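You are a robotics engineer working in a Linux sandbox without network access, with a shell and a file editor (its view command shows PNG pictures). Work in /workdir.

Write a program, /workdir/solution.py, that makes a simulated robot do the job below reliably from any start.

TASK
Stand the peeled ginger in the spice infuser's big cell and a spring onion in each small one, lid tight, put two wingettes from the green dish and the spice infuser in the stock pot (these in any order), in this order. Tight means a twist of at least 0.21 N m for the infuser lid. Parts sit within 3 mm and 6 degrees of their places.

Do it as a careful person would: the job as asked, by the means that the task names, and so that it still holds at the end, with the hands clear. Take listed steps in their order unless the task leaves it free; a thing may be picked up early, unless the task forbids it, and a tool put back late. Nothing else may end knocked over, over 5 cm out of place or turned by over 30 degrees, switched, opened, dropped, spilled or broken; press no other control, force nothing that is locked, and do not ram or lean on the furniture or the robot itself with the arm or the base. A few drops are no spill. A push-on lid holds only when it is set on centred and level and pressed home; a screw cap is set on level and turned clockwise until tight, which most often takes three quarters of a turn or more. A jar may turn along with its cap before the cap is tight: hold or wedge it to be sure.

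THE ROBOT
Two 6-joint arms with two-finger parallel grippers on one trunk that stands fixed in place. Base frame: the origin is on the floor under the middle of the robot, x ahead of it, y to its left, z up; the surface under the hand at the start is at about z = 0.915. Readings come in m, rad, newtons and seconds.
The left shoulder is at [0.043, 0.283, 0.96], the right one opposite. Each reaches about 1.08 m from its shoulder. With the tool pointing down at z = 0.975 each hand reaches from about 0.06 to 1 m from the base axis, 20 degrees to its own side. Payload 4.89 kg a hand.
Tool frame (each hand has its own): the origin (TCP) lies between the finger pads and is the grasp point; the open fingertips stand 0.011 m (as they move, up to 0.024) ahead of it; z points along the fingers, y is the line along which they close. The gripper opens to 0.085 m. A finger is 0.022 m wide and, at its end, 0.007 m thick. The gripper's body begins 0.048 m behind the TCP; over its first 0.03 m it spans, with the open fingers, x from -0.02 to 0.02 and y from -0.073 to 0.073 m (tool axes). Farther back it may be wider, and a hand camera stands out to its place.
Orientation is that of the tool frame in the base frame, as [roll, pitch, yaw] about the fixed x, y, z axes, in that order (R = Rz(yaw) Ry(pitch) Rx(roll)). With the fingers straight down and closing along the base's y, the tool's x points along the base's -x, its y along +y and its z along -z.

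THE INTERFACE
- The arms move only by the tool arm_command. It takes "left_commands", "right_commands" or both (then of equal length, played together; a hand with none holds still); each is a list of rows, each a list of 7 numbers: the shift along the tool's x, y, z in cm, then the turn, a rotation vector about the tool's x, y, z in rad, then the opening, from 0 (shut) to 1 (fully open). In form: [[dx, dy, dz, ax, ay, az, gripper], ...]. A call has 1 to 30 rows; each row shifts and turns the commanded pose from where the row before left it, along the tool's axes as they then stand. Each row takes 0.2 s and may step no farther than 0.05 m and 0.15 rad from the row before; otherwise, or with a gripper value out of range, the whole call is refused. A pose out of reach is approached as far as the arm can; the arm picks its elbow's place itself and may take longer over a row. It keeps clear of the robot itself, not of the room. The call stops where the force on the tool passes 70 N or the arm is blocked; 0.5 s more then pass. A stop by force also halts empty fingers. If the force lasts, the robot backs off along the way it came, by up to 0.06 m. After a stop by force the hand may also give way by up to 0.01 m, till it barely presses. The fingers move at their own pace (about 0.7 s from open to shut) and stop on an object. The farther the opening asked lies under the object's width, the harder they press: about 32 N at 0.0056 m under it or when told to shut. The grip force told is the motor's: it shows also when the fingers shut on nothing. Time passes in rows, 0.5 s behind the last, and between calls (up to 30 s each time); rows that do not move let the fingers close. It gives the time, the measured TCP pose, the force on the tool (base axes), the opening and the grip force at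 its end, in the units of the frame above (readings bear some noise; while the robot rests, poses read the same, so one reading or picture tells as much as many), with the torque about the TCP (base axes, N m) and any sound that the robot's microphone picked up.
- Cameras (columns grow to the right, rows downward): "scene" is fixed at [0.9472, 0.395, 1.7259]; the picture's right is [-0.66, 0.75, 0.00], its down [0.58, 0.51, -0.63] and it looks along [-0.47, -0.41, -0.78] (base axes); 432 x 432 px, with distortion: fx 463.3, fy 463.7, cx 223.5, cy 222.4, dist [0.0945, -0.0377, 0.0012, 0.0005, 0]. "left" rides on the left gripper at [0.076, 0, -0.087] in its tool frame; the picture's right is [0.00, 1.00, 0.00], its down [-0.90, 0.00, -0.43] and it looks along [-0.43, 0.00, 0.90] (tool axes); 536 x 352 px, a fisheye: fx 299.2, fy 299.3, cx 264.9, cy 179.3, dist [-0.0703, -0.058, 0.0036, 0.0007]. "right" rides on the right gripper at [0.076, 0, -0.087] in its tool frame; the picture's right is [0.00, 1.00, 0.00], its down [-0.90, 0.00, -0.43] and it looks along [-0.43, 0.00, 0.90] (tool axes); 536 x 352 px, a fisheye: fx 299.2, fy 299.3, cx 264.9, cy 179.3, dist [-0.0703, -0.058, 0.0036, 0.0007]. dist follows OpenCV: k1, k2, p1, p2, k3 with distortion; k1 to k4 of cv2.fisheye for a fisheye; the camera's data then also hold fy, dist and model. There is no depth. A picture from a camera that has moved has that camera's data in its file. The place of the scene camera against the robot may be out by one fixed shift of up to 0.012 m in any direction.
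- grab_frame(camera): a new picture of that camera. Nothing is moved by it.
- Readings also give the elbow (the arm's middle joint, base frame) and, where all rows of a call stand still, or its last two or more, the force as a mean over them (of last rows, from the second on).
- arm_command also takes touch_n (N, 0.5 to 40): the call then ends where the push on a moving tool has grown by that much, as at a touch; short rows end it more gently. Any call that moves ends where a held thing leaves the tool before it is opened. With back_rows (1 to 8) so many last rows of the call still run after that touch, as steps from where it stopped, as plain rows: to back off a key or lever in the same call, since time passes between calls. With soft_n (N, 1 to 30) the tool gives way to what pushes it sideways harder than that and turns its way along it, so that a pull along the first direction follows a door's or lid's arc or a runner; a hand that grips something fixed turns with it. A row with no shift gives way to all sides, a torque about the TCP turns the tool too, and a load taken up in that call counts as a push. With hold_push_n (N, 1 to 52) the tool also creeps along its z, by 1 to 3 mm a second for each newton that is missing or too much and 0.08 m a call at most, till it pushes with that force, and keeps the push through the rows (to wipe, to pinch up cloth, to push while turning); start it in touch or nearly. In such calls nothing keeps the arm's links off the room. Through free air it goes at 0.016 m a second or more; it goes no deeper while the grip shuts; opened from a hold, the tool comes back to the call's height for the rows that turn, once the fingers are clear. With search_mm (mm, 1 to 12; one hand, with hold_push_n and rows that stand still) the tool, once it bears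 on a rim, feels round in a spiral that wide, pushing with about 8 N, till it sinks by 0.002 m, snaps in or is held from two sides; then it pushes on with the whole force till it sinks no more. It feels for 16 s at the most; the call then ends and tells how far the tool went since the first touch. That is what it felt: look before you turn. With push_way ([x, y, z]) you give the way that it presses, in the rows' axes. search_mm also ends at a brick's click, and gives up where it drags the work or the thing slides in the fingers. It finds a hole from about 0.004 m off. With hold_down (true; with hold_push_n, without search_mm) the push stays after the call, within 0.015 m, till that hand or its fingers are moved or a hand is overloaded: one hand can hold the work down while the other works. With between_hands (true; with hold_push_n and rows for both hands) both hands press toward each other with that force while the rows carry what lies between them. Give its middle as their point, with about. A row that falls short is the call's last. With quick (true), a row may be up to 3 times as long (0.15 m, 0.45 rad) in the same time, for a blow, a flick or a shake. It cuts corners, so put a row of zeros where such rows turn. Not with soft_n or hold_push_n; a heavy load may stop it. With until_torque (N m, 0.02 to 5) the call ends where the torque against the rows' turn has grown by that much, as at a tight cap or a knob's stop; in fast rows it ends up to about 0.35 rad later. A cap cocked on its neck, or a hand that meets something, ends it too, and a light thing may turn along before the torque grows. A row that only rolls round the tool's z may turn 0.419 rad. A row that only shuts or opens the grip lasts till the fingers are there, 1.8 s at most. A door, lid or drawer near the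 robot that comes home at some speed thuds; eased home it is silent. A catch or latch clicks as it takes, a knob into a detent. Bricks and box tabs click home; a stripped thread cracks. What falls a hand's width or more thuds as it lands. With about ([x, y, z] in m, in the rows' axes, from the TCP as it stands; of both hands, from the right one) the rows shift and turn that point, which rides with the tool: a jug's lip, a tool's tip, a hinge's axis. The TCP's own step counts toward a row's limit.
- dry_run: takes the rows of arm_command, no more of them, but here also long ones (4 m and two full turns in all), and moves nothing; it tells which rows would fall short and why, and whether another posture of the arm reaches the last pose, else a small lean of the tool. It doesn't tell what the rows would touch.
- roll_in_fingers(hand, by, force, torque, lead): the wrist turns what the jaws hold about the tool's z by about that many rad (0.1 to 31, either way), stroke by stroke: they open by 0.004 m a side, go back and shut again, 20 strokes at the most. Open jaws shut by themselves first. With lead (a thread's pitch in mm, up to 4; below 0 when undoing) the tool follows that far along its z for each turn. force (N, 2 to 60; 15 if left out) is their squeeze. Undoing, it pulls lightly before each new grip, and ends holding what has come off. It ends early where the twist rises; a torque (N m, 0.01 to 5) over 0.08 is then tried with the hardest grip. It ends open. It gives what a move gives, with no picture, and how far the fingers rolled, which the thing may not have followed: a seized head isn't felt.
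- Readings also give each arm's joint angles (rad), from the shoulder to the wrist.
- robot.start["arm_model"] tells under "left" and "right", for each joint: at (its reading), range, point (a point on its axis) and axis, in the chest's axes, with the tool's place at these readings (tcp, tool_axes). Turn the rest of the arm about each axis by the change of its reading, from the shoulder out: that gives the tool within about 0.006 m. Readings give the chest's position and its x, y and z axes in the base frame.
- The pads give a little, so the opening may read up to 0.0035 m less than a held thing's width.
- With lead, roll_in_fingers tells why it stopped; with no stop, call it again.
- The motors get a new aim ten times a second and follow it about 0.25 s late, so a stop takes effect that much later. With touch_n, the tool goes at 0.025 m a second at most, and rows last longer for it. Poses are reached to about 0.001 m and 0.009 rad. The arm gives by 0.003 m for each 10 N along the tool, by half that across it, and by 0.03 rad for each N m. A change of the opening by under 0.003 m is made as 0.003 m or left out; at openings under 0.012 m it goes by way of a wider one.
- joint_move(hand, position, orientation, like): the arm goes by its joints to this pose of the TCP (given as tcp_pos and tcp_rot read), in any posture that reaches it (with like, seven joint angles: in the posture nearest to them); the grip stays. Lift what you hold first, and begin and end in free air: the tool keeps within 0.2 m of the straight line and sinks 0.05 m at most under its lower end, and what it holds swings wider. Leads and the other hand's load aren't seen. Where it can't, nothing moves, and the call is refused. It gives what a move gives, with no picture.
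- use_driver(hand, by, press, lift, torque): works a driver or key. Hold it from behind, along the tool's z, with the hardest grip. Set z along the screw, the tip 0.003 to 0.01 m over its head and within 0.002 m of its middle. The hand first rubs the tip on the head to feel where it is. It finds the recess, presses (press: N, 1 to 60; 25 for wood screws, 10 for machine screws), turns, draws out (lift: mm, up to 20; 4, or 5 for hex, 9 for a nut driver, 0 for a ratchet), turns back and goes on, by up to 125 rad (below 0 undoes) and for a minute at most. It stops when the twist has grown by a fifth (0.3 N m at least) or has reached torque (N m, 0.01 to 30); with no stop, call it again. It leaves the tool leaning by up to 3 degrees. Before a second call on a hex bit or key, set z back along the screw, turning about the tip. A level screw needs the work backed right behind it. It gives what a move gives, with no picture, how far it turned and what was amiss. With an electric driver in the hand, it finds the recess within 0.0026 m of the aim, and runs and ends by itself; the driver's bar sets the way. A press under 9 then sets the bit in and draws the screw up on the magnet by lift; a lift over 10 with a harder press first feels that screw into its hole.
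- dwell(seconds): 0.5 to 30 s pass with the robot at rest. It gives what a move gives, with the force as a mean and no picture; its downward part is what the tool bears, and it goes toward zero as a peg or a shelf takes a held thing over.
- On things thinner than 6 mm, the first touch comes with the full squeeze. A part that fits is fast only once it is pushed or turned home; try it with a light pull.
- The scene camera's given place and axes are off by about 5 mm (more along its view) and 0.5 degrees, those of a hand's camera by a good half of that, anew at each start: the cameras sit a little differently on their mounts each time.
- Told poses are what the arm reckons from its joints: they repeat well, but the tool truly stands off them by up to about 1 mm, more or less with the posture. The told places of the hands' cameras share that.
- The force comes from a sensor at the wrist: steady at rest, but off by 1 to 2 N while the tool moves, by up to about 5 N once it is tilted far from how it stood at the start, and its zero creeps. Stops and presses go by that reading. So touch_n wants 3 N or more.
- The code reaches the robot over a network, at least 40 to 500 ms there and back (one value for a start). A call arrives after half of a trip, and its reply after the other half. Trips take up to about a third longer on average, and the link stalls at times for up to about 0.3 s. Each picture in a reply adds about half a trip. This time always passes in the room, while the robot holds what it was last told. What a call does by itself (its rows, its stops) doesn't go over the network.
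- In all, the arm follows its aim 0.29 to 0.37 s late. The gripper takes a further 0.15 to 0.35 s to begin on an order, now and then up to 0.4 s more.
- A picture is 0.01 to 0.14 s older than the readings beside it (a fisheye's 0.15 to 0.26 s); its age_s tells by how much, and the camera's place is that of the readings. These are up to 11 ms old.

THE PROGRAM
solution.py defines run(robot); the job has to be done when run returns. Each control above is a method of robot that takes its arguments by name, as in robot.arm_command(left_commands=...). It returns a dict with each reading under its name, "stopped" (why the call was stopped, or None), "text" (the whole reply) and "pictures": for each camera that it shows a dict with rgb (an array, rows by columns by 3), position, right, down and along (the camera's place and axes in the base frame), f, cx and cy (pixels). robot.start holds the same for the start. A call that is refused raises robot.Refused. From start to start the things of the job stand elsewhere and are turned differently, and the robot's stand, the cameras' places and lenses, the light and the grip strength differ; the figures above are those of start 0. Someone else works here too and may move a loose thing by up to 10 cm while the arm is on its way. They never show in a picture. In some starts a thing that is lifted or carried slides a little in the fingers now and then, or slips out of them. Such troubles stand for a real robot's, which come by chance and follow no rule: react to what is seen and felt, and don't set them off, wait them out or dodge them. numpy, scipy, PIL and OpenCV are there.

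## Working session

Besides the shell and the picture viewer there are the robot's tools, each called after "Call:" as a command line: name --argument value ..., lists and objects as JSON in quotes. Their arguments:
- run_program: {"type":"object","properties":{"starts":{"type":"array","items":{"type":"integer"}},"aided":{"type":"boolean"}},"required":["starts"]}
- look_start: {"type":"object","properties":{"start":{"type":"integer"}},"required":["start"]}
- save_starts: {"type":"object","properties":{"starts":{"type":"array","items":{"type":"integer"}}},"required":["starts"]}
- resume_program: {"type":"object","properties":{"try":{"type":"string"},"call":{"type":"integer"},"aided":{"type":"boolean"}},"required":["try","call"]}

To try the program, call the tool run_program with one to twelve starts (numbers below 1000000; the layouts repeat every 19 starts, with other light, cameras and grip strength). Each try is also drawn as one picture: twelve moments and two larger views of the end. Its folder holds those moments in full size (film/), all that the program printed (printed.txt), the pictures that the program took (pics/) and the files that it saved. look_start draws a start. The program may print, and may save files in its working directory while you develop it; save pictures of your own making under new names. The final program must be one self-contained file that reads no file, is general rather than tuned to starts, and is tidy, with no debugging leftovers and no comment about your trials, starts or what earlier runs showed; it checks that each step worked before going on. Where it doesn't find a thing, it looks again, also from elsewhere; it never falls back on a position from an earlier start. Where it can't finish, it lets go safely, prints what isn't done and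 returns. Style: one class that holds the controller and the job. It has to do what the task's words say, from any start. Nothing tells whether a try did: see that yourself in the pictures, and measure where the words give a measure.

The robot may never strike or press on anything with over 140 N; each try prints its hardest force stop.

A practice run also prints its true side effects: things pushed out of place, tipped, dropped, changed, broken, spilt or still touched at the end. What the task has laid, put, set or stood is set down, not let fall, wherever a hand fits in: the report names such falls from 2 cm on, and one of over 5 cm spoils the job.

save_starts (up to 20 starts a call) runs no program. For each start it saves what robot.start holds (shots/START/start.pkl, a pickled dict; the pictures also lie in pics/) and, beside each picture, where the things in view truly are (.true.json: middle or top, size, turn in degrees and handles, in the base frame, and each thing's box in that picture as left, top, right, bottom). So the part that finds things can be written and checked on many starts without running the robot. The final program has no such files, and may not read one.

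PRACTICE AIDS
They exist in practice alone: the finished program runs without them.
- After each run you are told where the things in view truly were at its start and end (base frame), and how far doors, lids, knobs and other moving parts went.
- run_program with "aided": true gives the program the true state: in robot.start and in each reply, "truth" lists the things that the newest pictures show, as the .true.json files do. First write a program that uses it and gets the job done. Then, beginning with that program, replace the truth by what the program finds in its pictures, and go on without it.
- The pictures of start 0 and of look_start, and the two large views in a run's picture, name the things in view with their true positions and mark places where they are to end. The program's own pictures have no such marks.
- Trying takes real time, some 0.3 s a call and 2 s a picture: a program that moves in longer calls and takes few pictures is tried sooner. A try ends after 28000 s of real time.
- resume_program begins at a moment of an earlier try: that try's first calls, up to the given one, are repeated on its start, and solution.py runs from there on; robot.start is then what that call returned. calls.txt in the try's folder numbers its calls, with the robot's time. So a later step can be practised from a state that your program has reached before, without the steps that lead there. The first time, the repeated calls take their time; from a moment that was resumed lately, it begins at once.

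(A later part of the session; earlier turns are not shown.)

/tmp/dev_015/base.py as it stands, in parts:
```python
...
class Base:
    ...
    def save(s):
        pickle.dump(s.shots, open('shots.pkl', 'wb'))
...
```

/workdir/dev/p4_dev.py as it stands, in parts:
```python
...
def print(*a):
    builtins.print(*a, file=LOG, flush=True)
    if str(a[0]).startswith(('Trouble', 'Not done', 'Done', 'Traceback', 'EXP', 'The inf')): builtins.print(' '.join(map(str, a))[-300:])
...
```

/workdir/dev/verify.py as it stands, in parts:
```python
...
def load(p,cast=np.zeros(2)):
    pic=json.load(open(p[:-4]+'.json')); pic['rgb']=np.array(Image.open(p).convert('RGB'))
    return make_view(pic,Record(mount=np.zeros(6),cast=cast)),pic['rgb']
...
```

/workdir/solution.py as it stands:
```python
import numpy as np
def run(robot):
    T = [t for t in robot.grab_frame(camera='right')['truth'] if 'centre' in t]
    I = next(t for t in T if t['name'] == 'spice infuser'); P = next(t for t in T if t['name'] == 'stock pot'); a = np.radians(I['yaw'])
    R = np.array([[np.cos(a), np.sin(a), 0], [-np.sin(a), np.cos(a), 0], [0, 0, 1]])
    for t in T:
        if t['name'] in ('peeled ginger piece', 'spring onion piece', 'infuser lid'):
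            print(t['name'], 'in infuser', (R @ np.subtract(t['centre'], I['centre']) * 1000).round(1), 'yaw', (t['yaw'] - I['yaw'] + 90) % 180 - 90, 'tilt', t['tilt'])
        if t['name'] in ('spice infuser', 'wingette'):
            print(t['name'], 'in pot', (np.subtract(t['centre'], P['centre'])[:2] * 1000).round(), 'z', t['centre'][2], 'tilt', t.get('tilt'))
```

Call:
resume_program --try "041_start258" --call 243 --aided true

```text
start 258: the program ran to its end; ended at 631 s after 1 calls; force stops 0; side effects: none; picture: runs/045_start258/film.png
truly, at the start (base frame, m): spice infuser middle [0.697, 0.106, 0.945], turned -54.0 degrees; peeled ginger piece middle [0.8, 0.255, 0.947], turned 0.0 degrees; spring onion piece middle [0.722, 0.257, 0.947], turned -90.0 degrees; spring onion piece middle [0.722, 0.207, 0.947], turned -90.0 degrees; spring onion piece middle [0.786, 0.203, 0.947], turned -90.0 degrees; infuser lid middle [0.706, 0.329, 0.937], turned -36.0 degrees; wingette middle [0.883, 0.315, 0.931], turned -92.0 degrees; wingette middle [0.947, 0.318, 0.931], turned -84.0 degrees; small white board middle [0.76, 0.275, 0.919], turned -90.0 degrees; trivet middle [0.82, 0.49, 0.924], turned -90.0 degrees
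truly, at the end (base frame, m): spice infuser middle [0.88, -0.11, 0.95], turned -50.0 degrees; peeled ginger piece middle [0.873, -0.1, 0.949], turned -50.0 degrees; spring onion piece middle [0.874, -0.126, 0.949], turned 77.0 degrees; infuser lid middle [0.88, -0.11, 0.985], turned -140.0 degrees; wingette middle [0.864, -0.178, 0.932], turned 75.0 degrees; wingette middle [0.859, -0.168, 0.952], turned 39.0 degrees; stock pot middle [0.88, -0.117, 1.003], turned -90.0 degrees; chicken wing middle [0.944, -0.109, 0.936]; chicken wing middle [0.836, -0.378, 0.938]; chicken wing middle [0.892, -0.394, 0.943]; foam meat tray middle [0.823, -0.431, 0.938], turned -97.0 degrees; soaked meat pad middle [0.822, -0.433, 0.922], its own corners [[0.766, -0.291, 0.921], [0.729, -0.547, 0.921], [0.869, -0.57, 0.928], [0.908, -0.318, 0.925]], 100% lying open; chicken wing middle [0.778, -0.482, 0.937]; chicken wing middle [0.855, -0.486, 0.938]; salt canister lid middle [0.989, 0.177, 1.06], turned -28.0 degrees; plastic measuring cup middle [1.136, -0.235, 0.957], turned -90.0 degrees
truly, parts that move: top pantry drawers pan drawer slides from 0 (shut) to 475 (open) mm: 0 at the start, 0 to 0 on the way, 0 at the end; top left drawers drawer slides from 0 (shut) to 475 (open) mm: 0 at the start, 0 to 0 on the way, 0 at the end
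spice infuser in pot [0. 7.] z 0.95 tilt 0
peeled ginger piece in infuser [-12.2   1.1  -1. ] yaw 0.0 tilt 0
spring onion piece in infuser [ 8.6 15.  -1. ] yaw 42.0 tilt 0
spring onion piece in infuser [  8.4 -14.9  -1. ] yaw -53.0 tilt 0
spring onion piece in infuser [16.4 -0.7 -1. ] yaw 73.0 tilt 0
infuser lid in infuser [ 0.  0. 35.] yaw -90.0 tilt 0
wingette in pot [-16. -61.] z 0.932 tilt 9
wingette in pot [-21. -51.] z 0.952 tilt 25
```

```bash
cd /workdir && cp dev/final_040.py solution.py && cmp solution.py runs/041_start258/solution.py && echo restored
```

```text
restored
```

```bash
cd /workdir && python3 - <<'E'
import glob,json
from PIL import Image,ImageDraw
S=Image.new('RGB',(3*536,3*352))
for r,d in enumerate(['040_start237','041_start31415','041_start654321']):
    P=sorted(glob.glob(f'runs/{d}/pics/*left.png'))
    Z=[json.load(open(p[:-4]+'.json'))['position'][2] for p in P]
    print(d,[(p.split('/')[-1][:3],round(z,3)) for p,z in zip(P,Z) if abs(z-1.175)<0.004])
    ks=[k for k,z in enumerate(Z) if abs(z-1.175)<0.003 and k>len(Z)*0.25]
    k=ks[0]
    for c,i in enumerate((k-5,k-3,k+1)):
        im=Image.open(P[i]).convert('RGB').resize((536,352)); ImageDraw.Draw(im).text((5,5),d+' '+P[i].split('/')[-1],fill=(255,255,0)); S.paste(im,(c*536,r*352))
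S.save('/tmp/k.png')
E
cmp solution.py runs/041_start258/solution.py && grep -n -i "truth\|open(\|pickle\|start [0-9]" solution.py; python3 -m pyflakes solution.py; python3 -c "import solution; print(solution.run)"
```

```text
040_start237 [('102', 1.176)]
041_start31415 [('139', 1.176)]
041_start654321 [('037', 1.171), ('140', 1.176)]
<function run at 0x7ff991ed3380>
python3.13: No module named pyflakes
```

View /tmp/k.png

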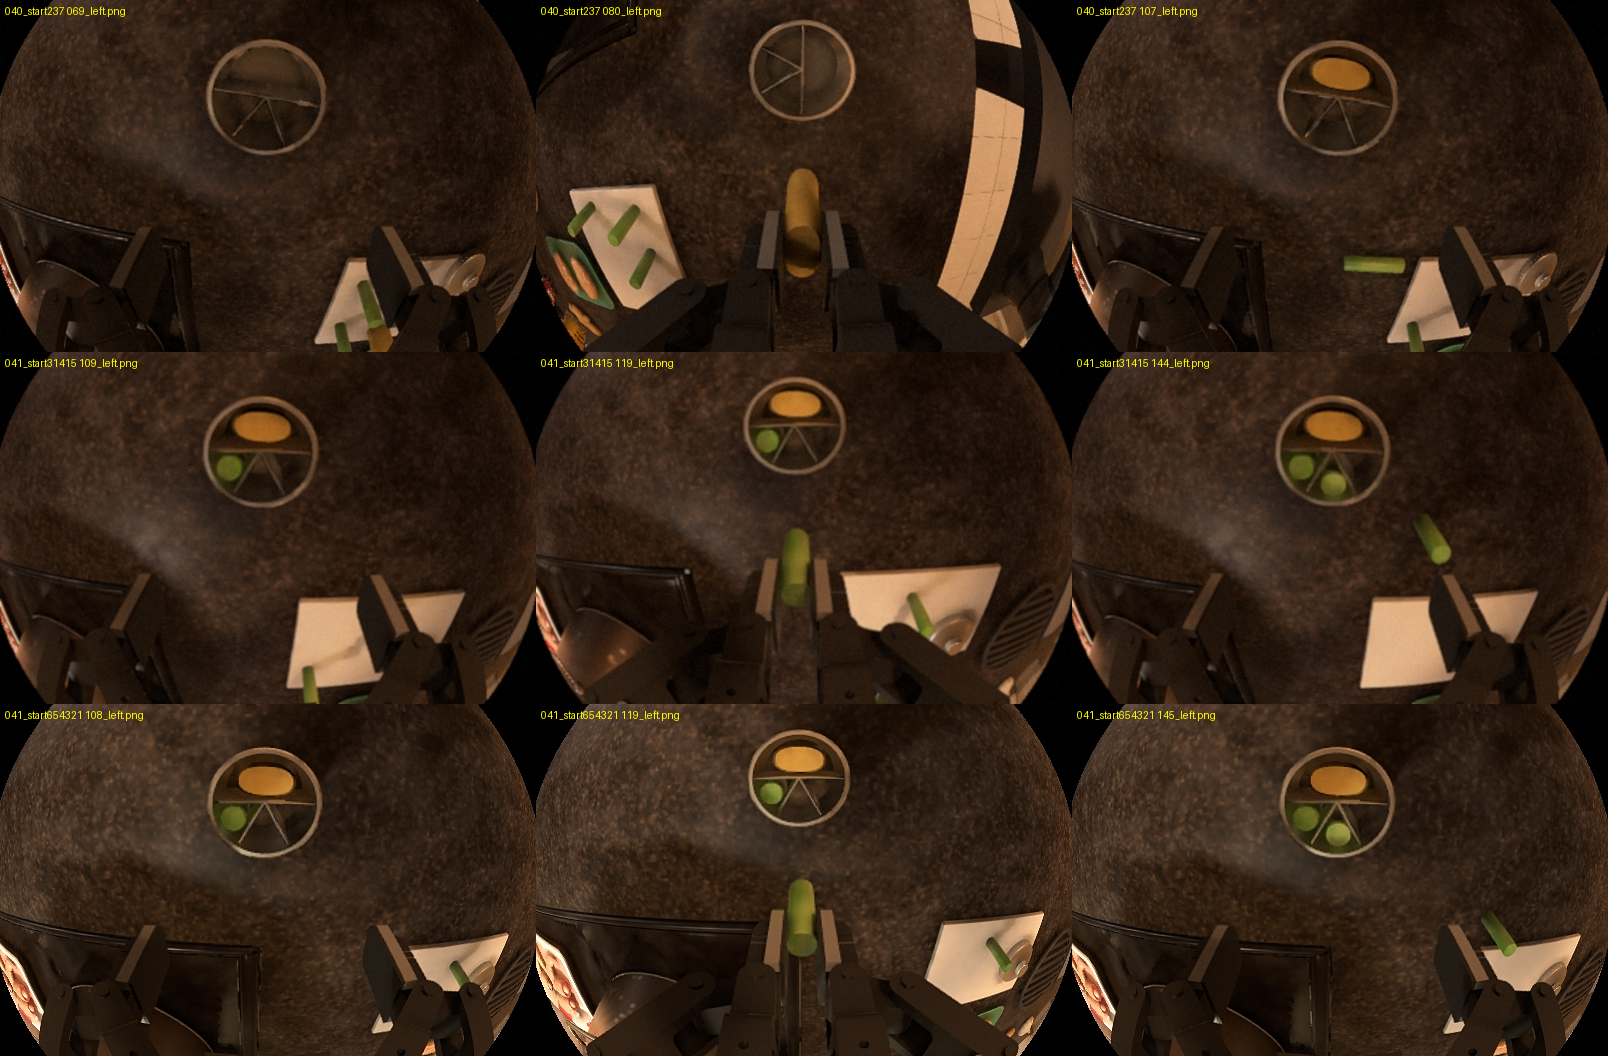

